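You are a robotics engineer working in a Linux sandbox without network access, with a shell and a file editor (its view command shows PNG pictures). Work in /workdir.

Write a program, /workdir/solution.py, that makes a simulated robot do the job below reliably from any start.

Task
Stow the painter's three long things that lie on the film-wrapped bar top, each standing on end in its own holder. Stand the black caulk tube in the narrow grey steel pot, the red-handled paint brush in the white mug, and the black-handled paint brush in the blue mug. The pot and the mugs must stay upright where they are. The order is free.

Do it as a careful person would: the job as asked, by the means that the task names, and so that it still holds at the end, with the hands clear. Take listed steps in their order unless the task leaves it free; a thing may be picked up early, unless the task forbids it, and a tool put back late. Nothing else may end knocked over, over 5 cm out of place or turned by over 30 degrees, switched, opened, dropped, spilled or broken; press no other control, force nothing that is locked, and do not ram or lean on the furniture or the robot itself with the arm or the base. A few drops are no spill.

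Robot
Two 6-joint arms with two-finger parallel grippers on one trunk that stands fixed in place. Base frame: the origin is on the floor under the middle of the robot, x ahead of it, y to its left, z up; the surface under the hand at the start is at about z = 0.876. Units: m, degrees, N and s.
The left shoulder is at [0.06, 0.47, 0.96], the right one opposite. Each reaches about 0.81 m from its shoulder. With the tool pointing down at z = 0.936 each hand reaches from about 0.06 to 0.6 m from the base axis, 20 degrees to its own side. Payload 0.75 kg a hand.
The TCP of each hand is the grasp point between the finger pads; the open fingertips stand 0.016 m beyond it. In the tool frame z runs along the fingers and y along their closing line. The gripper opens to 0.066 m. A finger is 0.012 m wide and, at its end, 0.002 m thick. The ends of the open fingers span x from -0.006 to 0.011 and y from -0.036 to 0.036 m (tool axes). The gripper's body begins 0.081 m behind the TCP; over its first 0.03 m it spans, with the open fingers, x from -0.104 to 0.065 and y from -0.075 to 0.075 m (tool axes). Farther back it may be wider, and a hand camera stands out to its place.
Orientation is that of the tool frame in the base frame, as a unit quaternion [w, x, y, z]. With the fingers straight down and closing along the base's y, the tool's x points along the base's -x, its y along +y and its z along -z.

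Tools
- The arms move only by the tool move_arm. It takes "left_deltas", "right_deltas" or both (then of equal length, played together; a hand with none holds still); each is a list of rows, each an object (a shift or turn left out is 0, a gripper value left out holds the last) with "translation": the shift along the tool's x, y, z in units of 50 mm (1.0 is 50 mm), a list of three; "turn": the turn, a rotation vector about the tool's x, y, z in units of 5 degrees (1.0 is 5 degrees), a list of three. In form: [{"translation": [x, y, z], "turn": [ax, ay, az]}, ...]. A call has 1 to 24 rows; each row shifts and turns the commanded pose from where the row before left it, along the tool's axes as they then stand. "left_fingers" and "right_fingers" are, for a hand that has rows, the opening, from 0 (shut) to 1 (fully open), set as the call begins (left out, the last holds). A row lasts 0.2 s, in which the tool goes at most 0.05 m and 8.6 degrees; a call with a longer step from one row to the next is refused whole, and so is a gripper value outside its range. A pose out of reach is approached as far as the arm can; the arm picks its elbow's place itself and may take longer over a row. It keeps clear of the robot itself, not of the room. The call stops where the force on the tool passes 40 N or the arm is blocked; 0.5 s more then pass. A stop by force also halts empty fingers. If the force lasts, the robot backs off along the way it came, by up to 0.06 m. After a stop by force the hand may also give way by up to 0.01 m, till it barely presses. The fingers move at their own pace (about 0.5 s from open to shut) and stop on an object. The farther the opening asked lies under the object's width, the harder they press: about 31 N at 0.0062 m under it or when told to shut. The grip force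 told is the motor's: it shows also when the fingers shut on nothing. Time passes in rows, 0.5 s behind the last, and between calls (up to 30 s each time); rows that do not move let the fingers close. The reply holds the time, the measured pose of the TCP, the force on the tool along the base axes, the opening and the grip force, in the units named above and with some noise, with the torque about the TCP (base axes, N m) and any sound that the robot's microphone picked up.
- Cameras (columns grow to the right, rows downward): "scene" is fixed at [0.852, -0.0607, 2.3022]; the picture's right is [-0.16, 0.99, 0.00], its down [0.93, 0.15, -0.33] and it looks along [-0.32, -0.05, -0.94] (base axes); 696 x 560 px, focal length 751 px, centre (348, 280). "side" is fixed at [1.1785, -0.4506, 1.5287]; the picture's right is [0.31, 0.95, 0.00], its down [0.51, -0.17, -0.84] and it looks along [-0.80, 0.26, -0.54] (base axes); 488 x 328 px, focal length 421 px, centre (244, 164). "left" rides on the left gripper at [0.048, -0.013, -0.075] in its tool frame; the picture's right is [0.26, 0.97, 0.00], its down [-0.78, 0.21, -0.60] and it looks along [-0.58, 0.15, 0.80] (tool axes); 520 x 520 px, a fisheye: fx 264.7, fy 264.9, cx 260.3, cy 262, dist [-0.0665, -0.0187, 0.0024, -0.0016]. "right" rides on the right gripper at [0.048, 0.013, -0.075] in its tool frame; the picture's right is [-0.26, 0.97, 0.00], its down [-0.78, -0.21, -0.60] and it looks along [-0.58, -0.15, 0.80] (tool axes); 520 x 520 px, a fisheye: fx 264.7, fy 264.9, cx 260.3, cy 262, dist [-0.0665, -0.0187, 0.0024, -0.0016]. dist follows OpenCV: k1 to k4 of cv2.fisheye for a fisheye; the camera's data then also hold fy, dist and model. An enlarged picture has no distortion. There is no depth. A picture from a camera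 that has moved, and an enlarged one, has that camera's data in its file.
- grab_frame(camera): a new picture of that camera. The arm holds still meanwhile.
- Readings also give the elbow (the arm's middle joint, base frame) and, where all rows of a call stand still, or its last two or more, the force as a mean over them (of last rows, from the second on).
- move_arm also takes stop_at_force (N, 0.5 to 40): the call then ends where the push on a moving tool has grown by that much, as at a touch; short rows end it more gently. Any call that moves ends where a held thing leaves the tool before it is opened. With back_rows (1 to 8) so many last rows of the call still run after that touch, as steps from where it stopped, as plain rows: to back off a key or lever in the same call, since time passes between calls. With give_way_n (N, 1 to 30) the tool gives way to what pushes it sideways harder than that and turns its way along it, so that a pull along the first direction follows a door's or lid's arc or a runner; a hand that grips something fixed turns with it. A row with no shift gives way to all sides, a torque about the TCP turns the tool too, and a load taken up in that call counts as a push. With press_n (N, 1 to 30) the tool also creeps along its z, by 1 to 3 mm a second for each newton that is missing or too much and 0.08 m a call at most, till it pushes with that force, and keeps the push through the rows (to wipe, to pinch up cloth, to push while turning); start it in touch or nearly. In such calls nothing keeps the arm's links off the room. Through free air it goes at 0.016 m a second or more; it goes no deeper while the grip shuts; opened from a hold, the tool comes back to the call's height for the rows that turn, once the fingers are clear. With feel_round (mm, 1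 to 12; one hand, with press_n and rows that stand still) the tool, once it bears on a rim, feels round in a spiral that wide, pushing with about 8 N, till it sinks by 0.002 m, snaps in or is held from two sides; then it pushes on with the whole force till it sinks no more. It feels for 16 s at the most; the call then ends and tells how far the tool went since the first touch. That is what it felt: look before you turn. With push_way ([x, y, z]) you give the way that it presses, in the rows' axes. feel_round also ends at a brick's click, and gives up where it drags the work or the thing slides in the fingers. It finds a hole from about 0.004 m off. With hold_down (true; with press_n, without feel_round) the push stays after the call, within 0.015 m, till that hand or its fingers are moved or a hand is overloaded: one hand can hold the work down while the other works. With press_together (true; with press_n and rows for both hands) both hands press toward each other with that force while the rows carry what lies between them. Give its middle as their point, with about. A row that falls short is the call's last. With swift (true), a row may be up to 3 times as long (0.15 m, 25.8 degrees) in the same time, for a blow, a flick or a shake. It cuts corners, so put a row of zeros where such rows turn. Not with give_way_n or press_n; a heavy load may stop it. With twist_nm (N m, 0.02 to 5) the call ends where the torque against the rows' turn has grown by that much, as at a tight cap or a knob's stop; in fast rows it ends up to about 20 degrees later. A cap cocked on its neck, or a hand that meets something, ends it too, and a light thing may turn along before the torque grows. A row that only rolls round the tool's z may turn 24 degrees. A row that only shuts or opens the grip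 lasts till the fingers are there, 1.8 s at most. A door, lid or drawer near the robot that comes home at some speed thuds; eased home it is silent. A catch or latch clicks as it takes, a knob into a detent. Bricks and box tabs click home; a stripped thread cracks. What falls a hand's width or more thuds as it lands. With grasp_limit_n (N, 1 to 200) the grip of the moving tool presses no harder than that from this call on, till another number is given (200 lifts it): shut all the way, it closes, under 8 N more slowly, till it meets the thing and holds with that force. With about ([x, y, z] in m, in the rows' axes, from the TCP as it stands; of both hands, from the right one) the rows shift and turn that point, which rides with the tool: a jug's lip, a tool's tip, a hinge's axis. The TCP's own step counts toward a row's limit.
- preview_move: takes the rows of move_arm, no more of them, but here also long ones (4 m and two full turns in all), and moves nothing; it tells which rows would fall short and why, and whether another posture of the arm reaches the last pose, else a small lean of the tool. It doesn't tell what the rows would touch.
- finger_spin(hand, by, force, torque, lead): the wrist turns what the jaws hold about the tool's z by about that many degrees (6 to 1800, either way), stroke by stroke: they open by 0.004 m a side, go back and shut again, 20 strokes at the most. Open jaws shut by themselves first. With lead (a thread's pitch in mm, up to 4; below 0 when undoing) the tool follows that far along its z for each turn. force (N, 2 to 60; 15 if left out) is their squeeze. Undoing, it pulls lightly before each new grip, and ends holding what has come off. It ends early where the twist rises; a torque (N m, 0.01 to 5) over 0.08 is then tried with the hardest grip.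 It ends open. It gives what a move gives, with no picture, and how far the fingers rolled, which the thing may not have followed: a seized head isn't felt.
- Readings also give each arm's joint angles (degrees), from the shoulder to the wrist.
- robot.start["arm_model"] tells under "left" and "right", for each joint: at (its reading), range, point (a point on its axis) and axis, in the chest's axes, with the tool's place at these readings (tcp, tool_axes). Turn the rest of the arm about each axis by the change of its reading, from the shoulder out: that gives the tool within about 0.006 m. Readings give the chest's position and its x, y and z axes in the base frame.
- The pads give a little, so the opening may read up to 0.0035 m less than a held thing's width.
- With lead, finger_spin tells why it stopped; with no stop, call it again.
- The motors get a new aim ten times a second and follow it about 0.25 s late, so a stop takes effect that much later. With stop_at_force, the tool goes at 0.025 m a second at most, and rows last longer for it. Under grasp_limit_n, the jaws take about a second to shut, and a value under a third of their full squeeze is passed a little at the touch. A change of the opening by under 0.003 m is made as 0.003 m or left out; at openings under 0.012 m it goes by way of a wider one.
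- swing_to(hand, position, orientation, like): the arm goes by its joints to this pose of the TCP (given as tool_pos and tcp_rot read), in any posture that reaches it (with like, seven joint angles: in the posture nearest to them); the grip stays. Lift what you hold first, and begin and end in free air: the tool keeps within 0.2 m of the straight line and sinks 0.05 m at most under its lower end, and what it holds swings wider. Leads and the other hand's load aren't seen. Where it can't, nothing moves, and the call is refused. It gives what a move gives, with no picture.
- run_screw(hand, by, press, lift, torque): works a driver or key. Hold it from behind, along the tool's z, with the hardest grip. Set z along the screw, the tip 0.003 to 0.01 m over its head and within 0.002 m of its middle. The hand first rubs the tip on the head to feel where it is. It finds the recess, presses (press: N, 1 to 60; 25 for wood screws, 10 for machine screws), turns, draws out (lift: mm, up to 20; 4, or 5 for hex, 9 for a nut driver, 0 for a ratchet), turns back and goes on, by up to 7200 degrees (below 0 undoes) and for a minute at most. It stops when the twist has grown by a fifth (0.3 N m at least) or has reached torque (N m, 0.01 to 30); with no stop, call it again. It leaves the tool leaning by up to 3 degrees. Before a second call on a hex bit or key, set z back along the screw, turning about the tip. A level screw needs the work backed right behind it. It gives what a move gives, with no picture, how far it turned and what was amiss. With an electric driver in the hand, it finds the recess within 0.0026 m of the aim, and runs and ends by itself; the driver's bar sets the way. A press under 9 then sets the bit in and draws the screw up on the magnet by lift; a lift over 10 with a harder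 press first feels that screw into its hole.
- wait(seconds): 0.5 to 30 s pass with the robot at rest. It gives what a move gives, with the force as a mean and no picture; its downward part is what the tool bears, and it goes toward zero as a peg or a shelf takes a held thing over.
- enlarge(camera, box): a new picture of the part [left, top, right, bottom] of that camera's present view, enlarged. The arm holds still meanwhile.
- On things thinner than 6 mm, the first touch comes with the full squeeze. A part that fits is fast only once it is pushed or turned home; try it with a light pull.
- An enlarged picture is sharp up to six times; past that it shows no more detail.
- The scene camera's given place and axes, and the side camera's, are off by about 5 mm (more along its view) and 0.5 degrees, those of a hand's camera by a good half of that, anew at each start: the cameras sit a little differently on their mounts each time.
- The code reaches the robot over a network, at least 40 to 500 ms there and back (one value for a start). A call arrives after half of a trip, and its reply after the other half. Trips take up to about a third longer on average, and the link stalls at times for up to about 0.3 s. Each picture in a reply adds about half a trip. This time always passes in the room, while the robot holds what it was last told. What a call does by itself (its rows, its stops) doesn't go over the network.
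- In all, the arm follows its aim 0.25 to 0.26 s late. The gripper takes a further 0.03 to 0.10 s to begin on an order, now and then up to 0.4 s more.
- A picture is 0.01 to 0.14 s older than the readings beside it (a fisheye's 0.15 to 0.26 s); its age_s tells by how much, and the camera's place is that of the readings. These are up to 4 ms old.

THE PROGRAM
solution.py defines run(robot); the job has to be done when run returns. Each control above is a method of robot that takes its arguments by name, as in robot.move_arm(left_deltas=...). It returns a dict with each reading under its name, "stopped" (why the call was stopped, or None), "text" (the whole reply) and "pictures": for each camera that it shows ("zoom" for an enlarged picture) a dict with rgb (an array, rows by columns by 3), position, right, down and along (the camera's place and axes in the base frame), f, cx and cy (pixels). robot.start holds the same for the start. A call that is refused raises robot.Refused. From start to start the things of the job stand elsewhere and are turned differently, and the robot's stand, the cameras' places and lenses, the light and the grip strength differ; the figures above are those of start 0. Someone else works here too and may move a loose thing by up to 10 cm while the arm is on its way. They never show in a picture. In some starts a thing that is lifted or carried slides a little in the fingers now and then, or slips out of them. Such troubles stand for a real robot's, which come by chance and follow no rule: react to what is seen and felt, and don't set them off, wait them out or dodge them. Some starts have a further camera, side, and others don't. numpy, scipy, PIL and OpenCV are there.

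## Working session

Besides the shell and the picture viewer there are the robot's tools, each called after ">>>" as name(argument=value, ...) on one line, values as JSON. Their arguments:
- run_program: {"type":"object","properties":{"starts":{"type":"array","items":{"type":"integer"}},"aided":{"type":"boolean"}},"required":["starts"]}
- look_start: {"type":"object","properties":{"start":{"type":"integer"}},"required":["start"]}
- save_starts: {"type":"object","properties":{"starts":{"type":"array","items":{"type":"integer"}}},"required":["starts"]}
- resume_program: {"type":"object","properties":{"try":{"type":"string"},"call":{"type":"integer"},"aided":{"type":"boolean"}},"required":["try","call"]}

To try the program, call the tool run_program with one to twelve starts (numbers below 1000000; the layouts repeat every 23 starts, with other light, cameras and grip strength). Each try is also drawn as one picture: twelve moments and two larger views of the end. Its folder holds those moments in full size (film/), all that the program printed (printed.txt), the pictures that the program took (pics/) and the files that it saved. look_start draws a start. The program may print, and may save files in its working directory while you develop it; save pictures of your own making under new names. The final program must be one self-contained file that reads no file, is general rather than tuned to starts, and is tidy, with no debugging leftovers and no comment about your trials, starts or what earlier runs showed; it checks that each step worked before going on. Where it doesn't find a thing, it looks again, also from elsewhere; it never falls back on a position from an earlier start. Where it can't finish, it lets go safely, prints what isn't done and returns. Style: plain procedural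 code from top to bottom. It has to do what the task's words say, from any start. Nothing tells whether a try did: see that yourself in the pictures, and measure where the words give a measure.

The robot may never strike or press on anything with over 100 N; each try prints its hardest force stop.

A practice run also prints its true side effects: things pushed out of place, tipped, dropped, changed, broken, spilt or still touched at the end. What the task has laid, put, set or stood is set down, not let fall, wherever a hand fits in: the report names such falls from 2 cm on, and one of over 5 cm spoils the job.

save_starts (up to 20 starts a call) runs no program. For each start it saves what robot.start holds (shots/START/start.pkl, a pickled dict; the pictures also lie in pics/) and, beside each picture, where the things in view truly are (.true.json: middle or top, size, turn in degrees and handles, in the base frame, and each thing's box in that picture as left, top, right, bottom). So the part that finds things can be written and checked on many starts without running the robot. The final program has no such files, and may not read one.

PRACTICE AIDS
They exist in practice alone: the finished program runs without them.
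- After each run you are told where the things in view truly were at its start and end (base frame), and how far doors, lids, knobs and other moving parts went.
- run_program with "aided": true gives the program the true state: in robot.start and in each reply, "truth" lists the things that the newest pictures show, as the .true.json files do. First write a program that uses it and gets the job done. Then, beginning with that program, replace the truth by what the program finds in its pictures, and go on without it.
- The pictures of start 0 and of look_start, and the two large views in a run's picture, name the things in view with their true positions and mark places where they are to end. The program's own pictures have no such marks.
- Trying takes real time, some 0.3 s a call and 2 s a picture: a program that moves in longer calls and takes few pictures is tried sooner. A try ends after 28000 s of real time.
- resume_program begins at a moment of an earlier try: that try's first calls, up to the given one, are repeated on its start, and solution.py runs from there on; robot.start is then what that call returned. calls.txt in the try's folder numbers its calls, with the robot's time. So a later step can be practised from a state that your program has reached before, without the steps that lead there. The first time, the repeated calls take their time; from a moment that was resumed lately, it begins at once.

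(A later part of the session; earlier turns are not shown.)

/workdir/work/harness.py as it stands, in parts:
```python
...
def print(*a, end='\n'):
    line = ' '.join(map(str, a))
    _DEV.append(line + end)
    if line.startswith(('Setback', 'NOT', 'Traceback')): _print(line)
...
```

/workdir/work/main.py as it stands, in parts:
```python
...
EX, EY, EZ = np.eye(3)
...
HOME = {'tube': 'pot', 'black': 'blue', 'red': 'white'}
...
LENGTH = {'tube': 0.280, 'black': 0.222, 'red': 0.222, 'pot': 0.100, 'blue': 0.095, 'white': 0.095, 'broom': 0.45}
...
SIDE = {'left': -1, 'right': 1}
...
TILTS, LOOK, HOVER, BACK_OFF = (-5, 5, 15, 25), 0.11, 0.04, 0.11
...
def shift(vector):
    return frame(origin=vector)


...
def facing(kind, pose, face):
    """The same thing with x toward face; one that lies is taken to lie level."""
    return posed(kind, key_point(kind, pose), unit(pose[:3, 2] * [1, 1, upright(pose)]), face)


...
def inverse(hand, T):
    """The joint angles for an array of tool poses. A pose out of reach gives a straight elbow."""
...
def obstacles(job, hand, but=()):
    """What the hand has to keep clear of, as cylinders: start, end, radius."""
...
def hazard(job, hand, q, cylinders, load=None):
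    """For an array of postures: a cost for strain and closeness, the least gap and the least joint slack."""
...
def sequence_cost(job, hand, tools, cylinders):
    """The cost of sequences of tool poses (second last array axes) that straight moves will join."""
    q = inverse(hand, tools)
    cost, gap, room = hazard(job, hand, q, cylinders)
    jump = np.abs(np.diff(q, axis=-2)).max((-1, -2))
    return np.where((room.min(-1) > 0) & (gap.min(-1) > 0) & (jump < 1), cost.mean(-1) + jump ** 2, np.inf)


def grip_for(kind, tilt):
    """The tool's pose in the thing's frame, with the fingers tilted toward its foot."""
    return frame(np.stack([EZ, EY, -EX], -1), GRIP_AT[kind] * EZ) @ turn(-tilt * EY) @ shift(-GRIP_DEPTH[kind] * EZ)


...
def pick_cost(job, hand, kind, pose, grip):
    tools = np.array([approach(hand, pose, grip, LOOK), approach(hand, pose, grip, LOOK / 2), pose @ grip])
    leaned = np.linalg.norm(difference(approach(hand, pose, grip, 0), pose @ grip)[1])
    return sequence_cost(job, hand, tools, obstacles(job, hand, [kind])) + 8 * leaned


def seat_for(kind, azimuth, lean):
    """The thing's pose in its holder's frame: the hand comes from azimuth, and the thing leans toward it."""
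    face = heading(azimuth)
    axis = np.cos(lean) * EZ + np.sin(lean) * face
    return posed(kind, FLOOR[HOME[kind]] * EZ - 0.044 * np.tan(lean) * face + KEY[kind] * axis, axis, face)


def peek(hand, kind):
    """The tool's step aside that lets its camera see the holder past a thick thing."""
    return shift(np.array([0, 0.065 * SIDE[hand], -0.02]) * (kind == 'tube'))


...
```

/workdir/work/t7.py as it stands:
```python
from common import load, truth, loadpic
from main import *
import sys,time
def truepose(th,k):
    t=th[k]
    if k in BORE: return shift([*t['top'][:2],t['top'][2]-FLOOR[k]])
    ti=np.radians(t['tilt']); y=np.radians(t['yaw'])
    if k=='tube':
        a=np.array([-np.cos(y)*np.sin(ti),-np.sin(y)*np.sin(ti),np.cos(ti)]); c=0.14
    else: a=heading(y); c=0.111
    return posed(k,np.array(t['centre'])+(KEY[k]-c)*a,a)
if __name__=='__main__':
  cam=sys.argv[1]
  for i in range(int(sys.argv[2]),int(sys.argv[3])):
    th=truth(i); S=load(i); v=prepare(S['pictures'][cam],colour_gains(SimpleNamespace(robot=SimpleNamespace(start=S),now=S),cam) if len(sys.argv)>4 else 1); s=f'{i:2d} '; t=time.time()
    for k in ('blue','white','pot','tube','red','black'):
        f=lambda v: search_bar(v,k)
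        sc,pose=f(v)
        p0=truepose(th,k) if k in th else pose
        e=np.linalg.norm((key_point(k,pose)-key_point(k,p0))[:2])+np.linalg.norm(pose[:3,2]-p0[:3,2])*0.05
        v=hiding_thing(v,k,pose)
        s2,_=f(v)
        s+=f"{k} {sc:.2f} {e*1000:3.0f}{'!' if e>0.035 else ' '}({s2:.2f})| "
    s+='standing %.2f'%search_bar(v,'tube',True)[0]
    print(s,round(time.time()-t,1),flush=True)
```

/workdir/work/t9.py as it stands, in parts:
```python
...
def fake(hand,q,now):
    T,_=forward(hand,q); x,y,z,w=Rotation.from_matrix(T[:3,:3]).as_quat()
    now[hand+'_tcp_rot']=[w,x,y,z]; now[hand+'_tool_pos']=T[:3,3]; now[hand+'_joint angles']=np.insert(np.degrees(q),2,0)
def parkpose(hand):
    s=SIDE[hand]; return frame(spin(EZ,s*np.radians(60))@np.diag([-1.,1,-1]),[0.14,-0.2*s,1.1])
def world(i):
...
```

```bash
cd /workdir/work; cat t9.py; OMP_NUM_THREADS=1 python3 u2.py v 28:179 28:154 | cut -c1-190 | head -100
```

```text
from common import load, truth
from main import *
from t7 import truepose
import sys,time
def fake(hand,q,now):
    T,_=forward(hand,q); x,y,z,w=Rotation.from_matrix(T[:3,:3]).as_quat()
    now[hand+'_tcp_rot']=[w,x,y,z]; now[hand+'_tool_pos']=T[:3,3]; now[hand+'_joint angles']=np.insert(np.degrees(q),2,0)
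def parkpose(hand):
    s=SIDE[hand]; return frame(spin(EZ,s*np.radians(60))@np.diag([-1.,1,-1]),[0.14,-0.2*s,1.1])
def world(i):
    th=truth(i)
    for j in (i+23,i-23):
        if 0<=j<40: th={**truth(j),**th}
    P={k:truepose(th,k) for k in th}
    o=np.array(th['tube']['centre'])-[0.49,-0.241,0]; o[2]=0
    a=np.array([0.574,0.25,1.057])+o; ax=unit(np.array([1.21,0.115,0.31])-[0.574,0.25,1.057])
    P['broom']=posed('broom',a+KEY['broom']*ax,ax)
    if 'white' not in P: P['white']=shift(o+[0.49,0.307,TOP])
    return P,o
if __name__=='__main__':
  for i in range(int(sys.argv[1]),int(sys.argv[2])):
    P,o=world(i); job=SimpleNamespace(tried={k:[] for k in HOME},now={},poses=P,held=None,missing=set(),grip=None)
    for h in SIDE: fake(h,inverse(h,parkpose(h)),job.now)
    wall=[(np.array([x,-0.53,0.8])+o,np.array([x,-0.53,2])+o,0.03) for x in (0.6,0.64,0.68)]
    for k in HOME:
        if HOME[k] not in P: print(i,k,'no holder'); continue
        t=time.time()
        c,h,g,face=best_grip(job,k,P[k])
        if not np.isfinite(c): print(i,k,'INFEASIBLE'); continue
        c2,seat=best_seat(job,h,k,g)
        tilt=np.degrees(np.arcsin(-g[2,2])); az=np.degrees(np.arctan2(seat[1,0],seat[0,0])); lean=np.degrees(np.arcsin(-seat[2,0]))
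        s=f'{i:2d} {k:5s} {h:5s} c {c:4.1f} (seat {c2:.1f}) tilt {tilt:3.0f} az {az:4.0f} lean {lean:3.0f}'
        try:
            r1=route(job,h,raised(h,P[k]@g,LOOK)); 
            fake(h,inverse(h,raised(h,P[k]@g,0.04)),job.now)
            seated=P[HOME[k]]@seat@g; hov=shift((LENGTH[HOME[k]]+HOVER)*EZ)@seated@peek(h,k)
            load_=load_balls(k,g)
            job.held,job.grip=k,g; r2=route(job,h,hov); job.held=None; q=inverse(h,r2)
            _,gap,room=hazard(job,h,q,obstacles(job,h,[k]),load_)
            B=np.vstack([HAND,load_])
            wg=min(clearance(carried(r2,B),B[:,3],wall).min(),clearance(carried(seated,HAND),HAND[:,3],wall),clearance(carried(r1,HAND),HAND[:,3],wall).min())
            s+=f' | gap {gap[0]*1000:.0f} {gap[40:-40].min()*1000:.0f} {gap[-1]*1000:.0f} wall {wg*1000:.0f} room {np.degrees(room.min()):.0f} x {r2[:,0,3].min():.2f} z {r2[:,2,3].max():.2f} q {np.degrees(q[0]).round().astype(int)} {np.degrees(q[-1]).round().astype(int)}'
            P[k]=P[HOME[k]]@seat
            fake(h,inverse(h,seated@shift(-BACK_OFF*EZ)),job.now)
            r3=route(job,h,parkpose(h))
        except Setback as e: s+=' !! '+str(e)
        fake(h,inverse(h,parkpose(h)),job.now)
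        print(s,round(time.time()-t,1),flush=True)
28:179 [3, 2, 7, 5, 2, 3, 7, 14] max aside [np.float64(1.3), np.float64(0.4), np.float64(5.6), np.float64(2.0), np.float64(1.0), np.float64(1.8), np.float64(1.9), np.float64(4.7)]
  #30 cmd [66.6 22.8 -0. ] got [69.  23.5  1.9] miss [-2.4 -0.7] rot 0.7 F [-23. -15. -13.] z 1026 [  32.7   49.    21.1  -68.1   84.8 -116.1]
  #31 cmd [-2.4 -0.7 -8. ] got [ -1.7  -0.3 -16.3] miss [-0.7 -0.4] rot 1.0 F [17. 12.  2.] z 1010 [  32.6   48.5   24.7  -68.1   84.8 -113.6]
  #32 cmd [-0.7 -0.4 -8. ] got [ -1.7   0.4 -24.1] miss [ 1.  -0.8] rot 2.5 F [-30. -19. -14.] z 986 [  32.6   47.1   31.8  -68.    83.2 -109.7]

  #35 cmd [ 0.3  1.7 -4.8] got [ -1.1   2.8 -31.6] miss [ 1.4 -1. ] rot 3.0 F [-30. -20. -13.] z 955 [  32.8   46.5   38.9  -68.6   81.3 -104.1]
  #36 cmd [ 1.4 -1.   0. ] got [  1.2  -1.4 -25.4] miss [0.2 0.3] rot 2.1 F [32. 20. -2.] z 929 [ 32.8  45.3  46.3 -70.2  78.8 -97.4]

  #39 cmd [ 0.3  0.3 12. ] got [ 0.4  0.6 13.7] miss [-0.1 -0.2] rot 0.2 F [31. 20. -2.] z 943 [ 32.9  43.   48.2 -70.8  78.1 -95.8]
  #40 cmd [-0.1 -0.2 12. ] got [-0.1 -1.4  7.6] miss [0.1 1.1] rot 0.6 F [ -3.  -3. -14.] z 951 [ 32.9  42.9  47.1 -70.8  78.3 -97.6]
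  #41 cmd [ 0.1  1.1 12. ] got [-0.6 -0.1 13.6] miss [0.7 1.2] rot 0.4 F [ -3.  -2. -14.] z 964 [ 32.9  42.3  45.5 -70.4  78.9 -99.3]
  #42 cmd [ 0.7  1.2 12. ] got [ 0.7  1.  23. ] miss [-0.   0.2] rot 1.3 F [-13. -11. -14.] z 987 [  32.9   42.4   40.9  -69.7   80.6 -102. ]
  #43 cmd [-0.   0.2 12. ] got [-0.5 -0.7 26.4] miss [0.5 0.8] rot 1.6 F [-30. -20. -15.] z 1014 [  32.9   42.6   35.7  -69.2   81.7 -106.6]
  #45 cmd [-61.5 -29.3  11.8] got [-60.1 -23.9  -3. ] miss [-1.5 -5.4] rot 1.5 F [21. 15.  1.] z 1011 [ 34.1  21.9  71.5 -71.8  74.4 -93. ]
  #46 cmd [-1.1 -5.4 14.8] got [-2.9 -6.1 15.6] miss [1.8 0.7] rot 0.4 F [20. 15.  1.] z 1026 [ 33.6  19.6  72.2 -71.6  74.1 -93.2]

  #52 cmd [65.2 30.   0. ] got [63.3 29.8 15.9] miss [1.9 0.2] rot 1.6 F [-30. -19. -17.] z 1042 [  32.4   40.4   34.1  -66.9   79.  -112.3]
  #53 cmd [ 1.9  0.2 -8. ] got [ 1.7 -0.6 -8. ] miss [0.1 0.8] rot 0.2 F [-29. -19. -17.] z 1034 [  32.4   43.4   29.8  -66.8   80.6 -114.6]
  #54 cmd [ 0.1  0.8 -8. ] got [-0.1  1.3 -5.3] miss [ 0.2 -0.5] rot 0.6 F [11.  8.  5.] z 1029 [  32.4   43.5   30.6  -66.8   80.7 -113.4]
  #55 cmd [ 0.2 -0.5 -8. ] got [  1.    1.3 -26.6] miss [-0.8 -1.8] rot 1.6 F [27. 18.  4.] z 1002 [  32.4   43.2   36.   -67.    78.9 -110.3]
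  #56 cmd [-0.8 -1.8 -8. ] got [ -2.5  -1.  -13.4] miss [ 1.7 -0.8] rot 2.1 F [-29. -20. -14.] z 989 [  32.4   42.    40.6  -67.4   77.7 -107.7]

  #59 cmd [ 0.7 -0.1 -4.8] got [  3.1   0.5 -19.5] miss [-2.4 -0.6] rot 1.2 F [30. 18.  5.] z 969 [  32.5   41.7   45.2  -69.2   76.2 -102.5]
  #60 cmd [-2.4 -0.6 -0. ] got [-3.4 -0.6 -3.7] miss [ 1. -0.] rot 0.6 F [26. 17.  0.] z 966 [ 32.5  39.8  49.5 -69.6  75.1 -99.5]

  #63 cmd [ 0.6 -0.7 -4.8] got [-0.7 -0.6 -9.9] miss [ 1.3 -0.1] rot 0.9 F [30. 20.  0.] z 956 [ 32.5  39.2  52.5 -70.4  73.6 -97.7]
  #64 cmd [ 1.3 -0.1 -4.4] got [ 2.8  0.8 -0.3] miss [-1.5 -0.9] rot 0.5 F [26. 16. -0.] z 955 [ 32.5  39.1  52.9 -70.9  73.5 -96. ]
  #65 cmd [-1.5 -0.9 -4.1] got [-1.5 -0.6 -3.9] miss [ 0.  -0.2] rot 0.4 F [25. 16. -0.] z 952 [ 32.5  39.1  53.6 -71.   73.5 -95.5]

  #68 cmd [-1.2 -0.4 -8. ] got [-2.4 -2.2 -8.9] miss [1.2 1.8] rot 0.5 F [26. 17. -2.] z 943 [ 32.5  39.   55.6 -71.6  73.1 -94.5]
  #69 cmd [ 1.2  1.8 -8. ] got [ 2.2  1.4 -2.6] miss [-0.9  0.4] rot 0.5 F [22. 14. -2.] z 940 [ 32.7  39.   56.5 -72.5  72.7 -92.8]
  #70 cmd [-0.9  0.4 -8. ] got [ 0.8  1.4 -1.9] miss [-1.7 -0.9] rot 1.0 F [16. 10. -1.] z 938 [ 32.7  38.9  56.9 -72.7  72.4 -91.8]
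  #71 cmd [-1.7 -0.9 -8. ] got [-1.3 -1.3 -1.6] miss [-0.4  0.3] rot 0.6 F [ 3.  1. -2.] z 937 [ 32.7  38.9  57.2 -72.7  72.6 -91.8]
  #72 cmd [-0.4  0.3 -8. ] got [-1.1  0.2 -4.9] miss [0.7 0.1] rot 0.3 F [-4. -3. -3.] z 932 [ 32.7  38.9  58.  -72.7  72.2 -91.4]
  #73 cmd [ 0.7  0.1 -8. ] got [ 0.3  0.7 -6.1] miss [ 0.4 -0.6] rot 0.2 F [-5. -3. -1.] z 926 [ 32.7  39.5  58.  -72.7  72.2 -90.9]
  #74 cmd [ 0.4 -0.6 -8. ] got [ 0.3  0.4 -5.8] miss [ 0.1 -1. ] rot 0.6 F [4. 5. 2.] z 920 [ 32.7  39.6  58.9 -73.   71.9 -89.5]

  #77 cmd [  1.1  -1.8 -12. ] got [  1.1  -1.1 -12.4] miss [ 0.  -0.6] rot 0.5 F [4. 5. 2.] z 907 [ 32.6  40.4  59.9 -73.6  71.  -88.7]
  #78 cmd [  0.   -0.6 -12. ] got [  1.1  -0.9 -12.1] miss [-1.1  0.3] rot 0.2 F [5. 4. 1.] z 895 [ 32.5  41.3  60.8 -74.3  70.7 -86.6]
  #79 cmd [ -1.1   0.3 -12. ] got [ -1.   -0.8 -11.7] miss [-0.1  1.1] rot 0.2 F [4. 3. 2.] z 884 [ 32.5  41.6  62.4 -74.8  70.4 -84.5]
  #80 cmd [ -0.1   1.1 -12. ] got [ 0.6 -0.2 -9.9] miss [-0.7  1.3] rot 0.3 F [0. 0. 3.] z 874 [ 32.5  42.5  62.9 -75.6  70.2 -83. ]
  #81 cmd [ -0.7   1.3 -12. ] got [ 2.6 -1.9 -0.1] miss [-3.3  3.1] rot 1.4 F [3. 3. 9.] z 874 [ 32.5  42.5  63.6 -77.   70.1 -81.6]
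  #82 cmd [-3.3  3.1 -0. ] got [ 0.1 -0.1 -0.2] miss [-3.4  3.2] rot 1.3 F [ 8.  6. 10.] z 873 [ 32.5  42.5  63.7 -77.   70.  -81.7]
  #83 cmd [-3.4  3.2 -0. ] got [-2.2  1.8  0.3] miss [-1.2  1.5] rot 0.2 F [-2. -4.  7.] z 874 [ 32.4  42.1  63.6 -75.7  69.5 -82.6]
  #84 cmd [ -1.2   1.5 -12. ] got [ 0.6 -0.5 -0.1] miss [-1.8  2. ] rot 0.5 F [18. 10. 15.] z 873 [ 32.4  42.1  63.9 -76.1  69.4 -82.3]
  #85 cmd [ 0.  -0.   4.8] got [-0.1  0.   0. ] miss [ 0.1 -0. ] rot 0.0 F [10.  3. 12.] z 873 [ 32.4  42.1  63.9 -76.2  69.4 -82.2]
  #86 cmd [ 0.  -0.   3.5] got [-0.1  0.1  0.1] miss [ 0.1 -0.1] rot 0.0 F [ 4. -1.  8.] z 874 [ 32.4  42.   63.9 -76.   69.4 -82.3]
  #87 cmd [0. 0. 3.] got [-0.6  0.8  0. ] miss [ 0.6 -0.8] rot 0.4 F [ 2. -3.  7.] z 874 [ 32.4  42.   63.9 -75.8  69.4 -82.5]
  #88 cmd [-0.  0.  3.] got [-0.7  0.3 -0.1] miss [ 0.7 -0.3] rot 0.2 F [ 3. -3.  6.] z 874 [ 32.4  41.9  63.8 -75.5  69.4 -82.6]
  #89 cmd [0. 0. 3.] got [-0.9  0.7  0.1] miss [ 0.9 -0.7] rot 0.4 F [-5. -7.  4.] z 874 [ 32.4  41.9  63.6 -74.9  69.4 -83.2]
  #90 cmd [ 0. -0.  3.] got [-1.1  0.7  0.2] miss [ 1.1 -0.7] rot 0.4 F [-6. -9.  1.] z 874 [ 32.4  41.9  63.4 -74.5  69.5 -83.5]

28:154 [3, 3, 6, 9, 4, 5, 4, 8, 6, 8] max aside [np.float64(2.7), np.float64(3.0), np.float64(2.6), np.float64(3.2), np.float64(4.2), np.float64(1.5), np.float64(1.2), np.float64(0.8), np.fl
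  #79 cmd [75. 15. -0.] got [78.6 15.3  1.1] miss [-3.7 -0.3] rot 0.3 F [7. 4. 3.] z 1027 [  25.9   36.8   41.2  -65.1   87.  -103.5]
  #80 cmd [-3.7 -0.3 -0. ] got [-1.3 -1.6 -6.8] miss [-2.4  1.4] rot 0.5 F [17.  7.  5.] z 1021 [  25.9   36.8   42.7  -65.4   86.8 -102.5]
  #81 cmd [-2.4  1.4 -8. ] got [ -2.3  -0.4 -19.3] miss [-0.1  1.7] rot 1.6 F [30. 14.  4.] z 1001 [  25.9   36.7   46.4  -65.4   86.1 -100.2]

  #84 cmd [-0.1  1.7 11. ] got [-0.1  2.1  5.1] miss [ 0.  -0.4] rot 0.7 F [23. 12. -1.] z 1006 [ 26.1  35.9  46.8 -65.4  85.8 -99.7]
  #85 cmd [ 0.  -0.4  5.9] got [-0.3  1.1  6.5] miss [ 0.3 -1.6] rot 0.3 F [16.  6. -4.] z 1013 [ 26.1  35.2  46.8 -65.2  85.6 -99.6]
  #87 cmd [-74.2 -18.   13.5] got [-73.8 -15.   21.4] miss [-0.4 -2.9] rot 1.5 F [19. 11.  1.] z 1034 [ 28.9  17.   72.7 -66.9  84.7 -91.3]

  #93 cmd [73.9 14.5 -0. ] got [70.2 10.9 13.7] miss [3.7 3.6] rot 1.2 F [-31. -14. -19.] z 1045 [  25.7   34.5   41.   -64.3   87.5 -104.8]
  #94 cmd [ 3.7  3.6 -0. ] got [ 3.5  4.8 -2. ] miss [ 0.2 -1.3] rot 0.9 F [ 2. -0. -1.] z 1043 [  25.7   38.7   33.2  -63.5   90.  -108.9]
  #95 cmd [ 0.2 -1.3 -8. ] got [  0.6  -1.3 -21.9] miss [-0.5  0.1] rot 1.6 F [26. 12.  7.] z 1021 [  25.7   38.5   38.1  -64.1   88.6 -105.9]
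  #96 cmd [-0.5  0.1 -8. ] got [ -0.8   2.6 -16.8] miss [ 0.3 -2.6] rot 1.9 F [-31. -16. -15.] z 1004 [  25.8   37.6   42.7  -63.7   87.2 -102.8]
  #97 cmd [ 0.3 -2.6 -4.4] got [  1.8  -0.9 -21.1] miss [-1.5 -1.7] rot 1.3 F [31. 16.  6.] z 983 [ 25.9  36.6  48.9 -64.7  84.9 -97.6]
  #98 cmd [-1.5 -1.7 -0. ] got [-1.4 -1.6 -0.6] miss [-0.1 -0.1] rot 0.1 F [30. 15.  5.] z 983 [ 25.9  34.5  53.1 -65.4  83.2 -94.7]

  #101 cmd [-1.6  1.5  0. ] got [-0.3 -0.2 -0.1] miss [-1.3  1.6] rot 0.2 F [31. 15.  5.] z 983 [ 25.9  34.3  53.4 -65.4  83.1 -94.3]
  #102 cmd [-1.3  1.6  0. ] got [-0.2  0.   0.1] miss [-1.1  1.6] rot 0.2 F [26. 11.  1.] z 983 [ 26.   34.3  53.5 -65.5  83.1 -94.3]
  #103 cmd [-1.1  1.6  0. ] got [-2.   0.3  0.1] miss [0.8 1.4] rot 0.2 F [11.  5. -5.] z 983 [ 26.   34.2  53.5 -65.3  83.4 -94.5]
  #104 cmd [ 0.8  1.4 -1.3] got [-0.5  0.   0. ] miss [1.3 1.4] rot 0.2 F [23. 10.  1.] z 983 [ 26.1  34.1  53.7 -65.3  83.4 -94.5]
  #105 cmd [1.3 1.4 0. ] got [-0.4  0.4 -0.1] miss [1.7 0.9] rot 0.4 F [ -8.  -5. -11.] z 983 [ 26.1  34.   53.7 -65.1  83.4 -94.7]
  #106 cmd [ 1.7  0.9 -0. ] got [1.4 2.7 0.3] miss [ 0.4 -1.7] rot 0.3 F [ 6.  2. -5.] z 983 [ 26.2  34.   53.7 -65.   83.2 -94.2]
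  #107 cmd [ 0.4 -1.7 -1.5] got [1.5 1.3 0.1] miss [-1.1 -3. ] rot 0.7 F [16.  8. -0.] z 983 [ 26.2  34.   53.7 -65.   82.9 -93.9]
  #108 cmd [-1.1 -3.   0. ] got [-0.8 -0.5  0.1] miss [-0.3 -2.5] rot 0.5 F [ 5.  2. -4.] z 983 [ 26.2  34.   53.7 -65.   82.9 -94.3]
  #109 cmd [-0.3 -2.5  0. ] got [ 0.1 -1.6  0.3] miss [-0.4 -0.9] rot 0.3 F [ 4.  3. -5.] z 984 [ 26.2  34.   53.7 -65.1  83.1 -94.3]

  #112 cmd [-0.4 -0.9 12. ] got [-2.8 -2.8 12.9] miss [2.5 1.9] rot 0.6 F [-16.  -8. -14.] z 996 [ 26.1  34.   51.4 -65.2  84.5 -96.9]
  #113 cmd [ 2.5  1.9 12. ] got [ 1.3  1.9 21.1] miss [1.2 0.1] rot 1.1 F [-25. -12. -16.] z 1017 [ 26.1  34.1  47.1 -64.8  86.  -99.2]
  #115 cmd [-70.  -21.8   9.1] got [-66.5 -19.5  -5.7] miss [-3.5 -2.3] rot 1.2 F [20. 11. -1.] z 1012 [ 27.4  16.9  75.5 -65.4  80.  -93. ]
  #116 cmd [-3.3 -2.8 14.5] got [-3.3 -3.  14.4] miss [0.  0.2] rot 0.3 F [22. 13.  2.] z 1026 [ 27.4  15.1  75.8 -65.7  80.  -93.6]

  #122 cmd [70.3 24.6  0. ] got [66.  23.4 20.1] miss [4.3 1.1] rot 1.5 F [-12.  -5.  -9.] z 1035 [  25.6   30.7   46.7  -62.2   83.3 -105. ]
  #123 cmd [4.3 1.1 0. ] got [ 4.7  0.5 -0.5] miss [-0.4  0.7] rot 0.3 F [-30. -14. -18.] z 1035 [  25.5   34.1   40.8  -62.1   85.1 -108.3]
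  #124 cmd [-0.4  0.7 -8. ] got [ 1.1  0.6 -2.4] miss [-1.5  0. ] rot 0.6 F [4. 3. 4.] z 1032 [  25.5   34.2   41.   -62.1   85.1 -107.6]
  #125 cmd [-1.5  0.  -8. ] got [ -1.2   0.9 -12.2] miss [-0.3 -0.8] rot 0.5 F [5. 4. 3.] z 1020 [  25.5   34.1   43.2  -61.8   84.5 -106.6]
  #126 cmd [-0.3 -0.8 -8. ] got [  0.2  -0.5 -22.6] miss [-0.5 -0.3] rot 1.4 F [22. 11.  5.] z 998 [  25.4   34.    47.6  -62.1   83.  -103.7]

  #129 cmd [-2.   0.9  0. ] got [ -1.7  -1.4 -10.5] miss [-0.3  2.3] rot 1.5 F [32. 15.  4.] z 987 [  25.5   33.1   51.4  -62.8   81.8 -101. ]
  #130 cmd [-0.3  2.3 -0. ] got [-0.8  2.   0. ] miss [0.6 0.3] rot 0.1 F [32. 15.  3.] z 987 [ 25.6  31.2  54.8 -63.   80.2 -98.4]
  #131 cmd [ 0.6  0.3 -4.8] got [ 0.3  1.5 -2.6] miss [ 0.3 -1.1] rot 0.4 F [30. 15.  4.] z 985 [ 25.7  31.1  55.4 -63.   79.9 -97.6]
  #132 cmd [ 0.3 -1.1 -4.8] got [ 1.4 -0.9 -4.9] miss [-1.1 -0.2] rot 0.5 F [29. 14.  3.] z 980 [ 25.7  31.1  56.7 -63.7  79.1 -96.9]

  #135 cmd [-1.1 -0.2 -4.8] got [-0.4 -0.5 -1.4] miss [-0.8  0.3] rot 0.4 F [19.  8. -0.] z 978 [ 25.7  31.   57.  -63.8  79.2 -96.3]
  #136 cmd [-0.8  0.3 -4.8] got [-1.  -0.4 -2.2] miss [0.3 0.7] rot 0.4 F [22. 11.  2.] z 976 [ 25.7  31.   57.4 -63.8  79.3 -95.8]
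  #137 cmd [ 0.3  0.7 -4.8] got [-0.1  0.1 -2. ] miss [0.4 0.6] rot 0.5 F [19. 10.  2.] z 974 [ 25.8  31.   57.8 -63.8  79.2 -95.3]
  #138 cmd [ 0.4  0.6 -4.8] got [-0.1  1.1 -1.6] miss [ 0.6 -0.4] rot 0.2 F [11.  6. -1.] z 972 [ 25.8  31.   58.  -63.6  78.9 -95.5]
  #139 cmd [ 0.6 -0.4 -4.8] got [ 0.8  0.2 -0.7] miss [-0.2 -0.7] rot 0.4 F [12.  8.  2.] z 972 [ 25.7  30.9  58.2 -63.6  78.7 -95.2]
  #140 cmd [-0.2 -0.7 -4.8] got [-0.2  0.2 -2.5] miss [ 0.  -0.8] rot 0.3 F [11.  7.  3.] z 969 [ 25.7  30.9  58.6 -63.6  78.5 -95. ]
```

```bash
cd /workdir/work; cat > t18.py <<'EOF'
from t9 import *
def landscape(job,hand,kind,grip):
    holder=HOME[kind]; az=np.arange(0,360,8)
    seats=np.array([seat_for(kind,np.radians(a),0) for a in az])
    seated=shift(job.poses[holder][:3,3])@seats@grip
    over=shift((LENGTH[holder]+HOVER)*EZ)@seated
    tools=np.stack([over@peek(hand,kind),over,shift(0.06*EZ)@seated,seated,seated@shift(-BACK_OFF*EZ)],1)
    cost=sequence_cost(job,hand,tools,obstacles(job,hand,[kind,holder]))
    q=np.degrees(inverse(hand,tools)); c,gap,room=hazard(job,hand,np.radians(q),obstacles(job,hand,[kind,holder]))
    for i in range(len(az)):
        if q[i,1,2]>20 and room[i].min()>-0.25: print('   az %3d cost %5.2f q_over %s q_seat %s q_leave %s gap %.0f'%(az[i],cost[i],q[i,1].round().astype(int),q[i,3].round().astype(int),q[i,4].round().astype(int),gap[i].min()*1000))
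for i in map(int,sys.argv[1:]):
    P,o=world(i); job=SimpleNamespace(tried={k:[] for k in HOME},now={},poses=P,held=None,missing=set(),grip=None)
    for h in SIDE: fake(h,inverse(h,parkpose(h)),job.now)
    print(i,P['pot'][:3,3].round(3),'offset',o.round(3))
    for tilt in (-5,5,15,25):
        g=grip_for('tube',np.radians(tilt))
        print(' tilt',tilt,'pick',round(float(pick_cost(job,'right','tube',facing('tube',P['tube'],EZ),g)),2)); landscape(job,'right','tube',g)
EOF
OMP_NUM_THREADS=1 python3 t18.py $((179%23))
```

```text
18 [ 0.643 -0.295  0.876] offset [0.  0.1 0. ]
 tilt -5 pick 0.66
   az 128 cost  1.28 q_over [ 36  50  38 -95  88 -92] q_seat [ 36  56  52 -95  90 -71] q_leave [ 47  59  49 -92 100 -73] gap 11
   az 136 cost  1.19 q_over [ 36  41  55 -96  80 -84] q_seat [ 36  50  65 -99  83 -64] q_leave [ 47  49  69 -94  93 -62] gap 11
   az 144 cost  1.46 q_over [ 35  34  66 -99  72 -77] q_seat [  35   45   76 -104   76  -57] q_leave [ 47  41  84 -98  87 -54] gap 11
   az 152 cost  1.83 q_over [  33   29   76 -103   64  -71] q_seat [  33   40   84 -111   70  -51] q_leave [  46   35   97 -105   82  -46] gap 11
   az 160 cost  2.68 q_over [  32   24   83 -109   56  -65] q_seat [  32   37   91 -120   64  -43] q_leave [  44   30  107 -113   76  -39] gap 11
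   az 168 cost  4.90 q_over [  29   20   89 -117   47  -58] q_seat [  29   34   97 -130   59  -36] q_leave [  40   25  116 -124   72  -31] gap 11
   az 176 cost  8.08 q_over [  26   18   93 -128   39  -48] q_seat [  26   31  101 -142   55  -27] q_leave [  36   22  124 -137   68  -23] gap 11
   az 184 cost 12.42 q_over [  23   15   97 -144   33  -34] q_seat [  23   30  104 -156   52  -17] q_leave [  29   19  129 -152   66  -14] gap 11
   az 192 cost   inf q_over [  19   14   98 -165   28  -14] q_seat [  19   29  106 -171   51   -6] q_leave [  22   17  132 -169   65   -5] gap 11
   az 200 cost   inf q_over [ 15  14  98 170  28  10] q_seat [ 15  29 106 174  50   4] q_leave [ 13  17 132 173  64   4] gap 11
   az 208 cost 26.51 q_over [ 11  15  97 147  32  30] q_seat [ 11  30 105 159  52  15] q_leave [  5  19 129 155  66  13] gap 11
   az 216 cost 30.76 q_over [  8  17  94 130  38  46] q_seat [  8  31 102 145  55  25] q_leave [ -1  21 125 139  68  22] gap 11
   az 224 cost 34.58 q_over [  5  20  90 118  46  56] q_seat [  5  33  98 132  58  34] q_leave [ -6  24 118 126  71  30] gap 11
   az 232 cost 42.24 q_over [  2  23  84 110  54  64] q_seat [  2  36  92 122  63  42] q_leave [-10  29 109 115  76  38] gap 11
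   az 240 cost 58.52 q_over [  0  28  77 104  62  70] q_seat [  0  40  85 113  69  49] q_leave [-12  34  99 106  81  45] gap 11
   az 248 cost 81.36 q_over [-1 33 68 99 71 76] q_seat [ -1  44  77 105  75  56] q_leave [-13  40  86  99  86  53] gap 11
   az 256 cost   inf q_over [-2 39 57 96 79 83] q_seat [ -2  49  67 100  82  63] q_leave [-14  48  72  94  92  61] gap 11
   az 264 cost   inf q_over [-2 48 41 95 86 90] q_seat [-2 55 55 96 88 70] q_leave [-14  57  53  92  99  71] gap 11
 tilt 5 pick 0.49
   az 128 cost  1.33 q_over [  36   52   27  -85   89 -101] q_seat [ 36  54  51 -86  87 -76] q_leave [ 47  55  46 -83  98 -78] gap 40
   az 136 cost  0.92 q_over [ 36  40  49 -85  80 -92] q_seat [ 36  47  64 -89  78 -70] q_leave [ 47  44  67 -85  89 -69] gap 40
   az 144 cost  1.15 q_over [ 35  33  61 -86  71 -87] q_seat [ 35  41  75 -94  71 -64] q_leave [ 47  36  83 -89  81 -62] gap 40
   az 152 cost  1.52 q_over [ 33  27  71 -89  61 -83] q_seat [  33   37   83 -100   63  -59] q_leave [ 46  29  95 -95  74 -56] gap 40
   az 160 cost  2.40 q_over [ 32  22  79 -93  51 -79] q_seat [  32   33   90 -109   56  -53] q_leave [  44   23  106 -103   67  -50] gap 40
   az 168 cost  4.57 q_over [ 29  19  85 -98  41 -75] q_seat [  29   30   96 -119   49  -45] q_leave [  40   18  115 -114   60  -43] gap 40
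   az 176 cost  7.79 q_over [  26   15   90 -105   31  -69] q_seat [  26   27  101 -132   43  -36] q_leave [  36   13  122 -127   53  -34] gap 40
   az 184 cost 12.24 q_over [  23   13   93 -119   21  -58] q_seat [  23   26  104 -149   38  -24] q_leave [  29   10  127 -145   47  -23] gap 40
   az 192 cost   inf q_over [  19   12   94 -148   13  -30] q_seat [  19   25  105 -168   35   -9] q_leave [  22    8  130 -166   44   -9] gap 40
   az 200 cost   inf q_over [ 15  12  94 157  12  22] q_seat [ 15  25 105 172  35   7] q_leave [ 13   8 130 170  44   6] gap 40
   az 208 cost 26.38 q_over [ 11  13  93 122  20  55] q_seat [ 11  25 104 152  37  21] q_leave [  5   9 128 148  47  21] gap 40
   az 216 cost 30.59 q_over [  8  15  90 107  30  68] q_seat [  8  27 101 135  42  34] q_leave [ -1  12 123 130  52  32] gap 40
   az 224 cost 34.13 q_over [ 5 18 86 99 40 74] q_seat [  5  29  97 121  48  44] q_leave [ -6  17 116 116  58  41] gap 40
   az 232 cost 41.88 q_over [ 2 22 80 93 50 79] q_seat [  2  32  91 110  54  52] q_leave [-10  22 108 105  65  48] gap 40
   az 240 cost 58.23 q_over [ 0 26 73 89 59 83] q_seat [  0  36  85 102  62  58] q_leave [-12  28  97  96  73  55] gap 40
   az 248 cost 81.28 q_over [-1 32 63 87 69 86] q_seat [-1 40 76 95 69 63] q_leave [-13  35  85  90  80  61] gap 40
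   az 256 cost   inf q_over [-2 39 51 85 78 91] q_seat [-2 46 66 90 77 69] q_leave [-14  42  70  85  88  67] gap 40
   az 264 cost   inf q_over [-2 49 32 85 87 99] q_seat [-2 52 53 86 85 75] q_leave [-14  53  51  83  96  76] gap 40
 tilt 15 pick 0.25
   az 136 cost  1.04 q_over [  35   42   39  -73   82 -102] q_seat [ 35  44  62 -78  76 -77] q_leave [ 46  40  64 -75  87 -77] gap 61
   az 144 cost  1.18 q_over [ 34  33  54 -73  72 -98] q_seat [ 34  39  72 -82  67 -73] q_leave [ 46  32  79 -79  77 -72] gap 61
   az 152 cost  1.52 q_over [ 33  27  65 -74  61 -96] q_seat [ 33  34  81 -87  58 -70] q_leave [ 45  24  91 -83  68 -68] gap 61
   az 160 cost  2.49 q_over [ 31  22  73 -75  51 -96] q_seat [ 31  30  88 -94  49 -66] q_leave [ 43  18 102 -90  59 -64] gap 61
   az 168 cost  4.69 q_over [ 29  18  79 -75  41 -97] q_seat [  29   27   93 -103   40  -61] q_leave [ 39  12 111 -98  50 -60] gap 61
   az 176 cost  8.07 q_over [ 26  15  83 -75  30 -99] q_seat [  26   24   98 -115   32  -53] q_leave [  35    7  117 -110   40  -53] gap 61
   az 184 cost   inf q_over [  23   13   86  -71   19 -105] q_seat [  23   23  101 -133   25  -39] q_leave [  29    4  122 -128   30  -42] gap 61
   az 192 cost   inf q_over [  19   12   88  -52    8 -127] q_seat [  19   22  102 -160   20  -17] q_leave [  21    2  125 -157   23  -19] gap 61
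   az 200 cost   inf q_over [ 15  12  88  42   7 137] q_seat [ 15  22 102 166  19  12] q_leave [ 14   2 125 163  23  14] gap 61
   az 208 cost 26.71 q_over [ 12  13  87  70  17 107] q_seat [ 12  22 101 137  24  36] q_leave [  6   3 123 132  29  39] gap 61
   az 216 cost 29.92 q_over [  8  15  84  74  28 100] q_seat [  8  24  98 118  31  51] q_leave [  0   7 118 112  38  52] gap 61
   az 224 cost 33.42 q_over [ 5 18 80 75 39 97] q_seat [  5  26  94 105  39  60] q_leave [ -5  11 112 100  48  59] gap 61
   az 232 cost 43.09 q_over [ 3 21 74 75 49 96] q_seat [ 3 29 89 95 47 65] q_leave [ -9  17 104  91  57  63] gap 61
   az 240 cost 60.69 q_over [ 1 26 66 74 60 96] q_seat [ 1 33 82 88 56 69] q_leave [-11  23  93  84  67  67] gap 61
   az 248 cost   inf q_over [-1 32 56 73 70 97] q_seat [-1 38 74 83 65 73] q_leave [-12  30  81  79  76  71] gap 61
   az 256 cost   inf q_over [ -1  40  43  73  80 101] q_seat [-1 43 64 79 74 76] q_leave [-13  39  67  76  85  76] gap 61
 tilt 25 pick 0.16
   az 136 cost   inf q_over [  34   48   21  -62   88 -114] q_seat [ 34  43  58 -67  74 -85] q_leave [ 44  38  57 -65  86 -86] gap 83
   az 144 cost  1.32 q_over [  33   36   44  -61   76 -109] q_seat [ 33  37  68 -69  65 -84] q_leave [ 44  29  73 -67  76 -83] gap 83
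   az 152 cost  1.67 q_over [  32   29   55  -59   66 -109] q_seat [ 32  33  76 -72  55 -84] q_leave [ 43  22  85 -70  66 -82] gap 83
   az 160 cost  2.69 q_over [  30   24   64  -57   56 -112] q_seat [ 30  29  83 -76  46 -83] q_leave [ 40  15  95 -73  56 -82] gap 83
   az 168 cost  4.88 q_over [  28   20   70  -54   46 -117] q_seat [ 28  26  88 -80  36 -83] q_leave [ 37  10 103 -77  45 -82] gap 83
   az 176 cost  8.31 q_over [  25   17   75  -48   37 -126] q_seat [ 25  23  93 -85  26 -82] q_leave [ 33   5 109 -81  33 -83] gap 83
   az 184 cost 12.36 q_over [  22   15   78  -36   29 -140] q_seat [ 22  21  95 -92  16 -80] q_leave [ 27   2 114 -86  21 -84] gap 83
   az 192 cost   inf q_over [  19   13   79  -16   23 -163] q_seat [  19   20   97 -109    6  -68] q_leave [ 21   0 116 -94   8 -82] gap 83
   az 200 cost   inf q_over [ 15  13  80  11  23 168] q_seat [ 15  20  97 117   5  61] q_leave [ 14   0 116  98   6  79] gap 83
   az 208 cost 24.93 q_over [ 12  14  78  33  27 143] q_seat [12 21 96 94 15 79] q_leave [  7   1 114  87  19  84] gap 83
   az 216 cost 28.45 q_over [  9  16  75  46  35 128] q_seat [ 9 23 93 86 24 82] q_leave [  2   4 110  82  31  83] gap 83
   az 224 cost 35.59 q_over [  6  19  71  53  44 118] q_seat [ 6 25 89 81 34 83] q_leave [ -3   9 104  78  43  82] gap 83
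   az 232 cost 47.77 q_over [  4  23  65  57  54 113] q_seat [ 4 28 84 76 44 83] q_leave [-7 14 97 74 54 82] gap 83
   az 240 cost   inf q_over [  2  28  57  59  64 110] q_seat [ 2 32 78 73 54 84] q_leave [-9 21 87 70 64 82] gap 83
   az 248 cost   inf q_over [  1  34  46  60  74 109] q_seat [ 1 36 70 70 63 84] q_leave [-10  28  75  67  74  83] gap 83
   az 256 cost   inf q_over [  0  45  28  62  86 112] q_seat [ 0 42 60 67 73 85] q_leave [-11  36  61  65  84  85] gap 83
```

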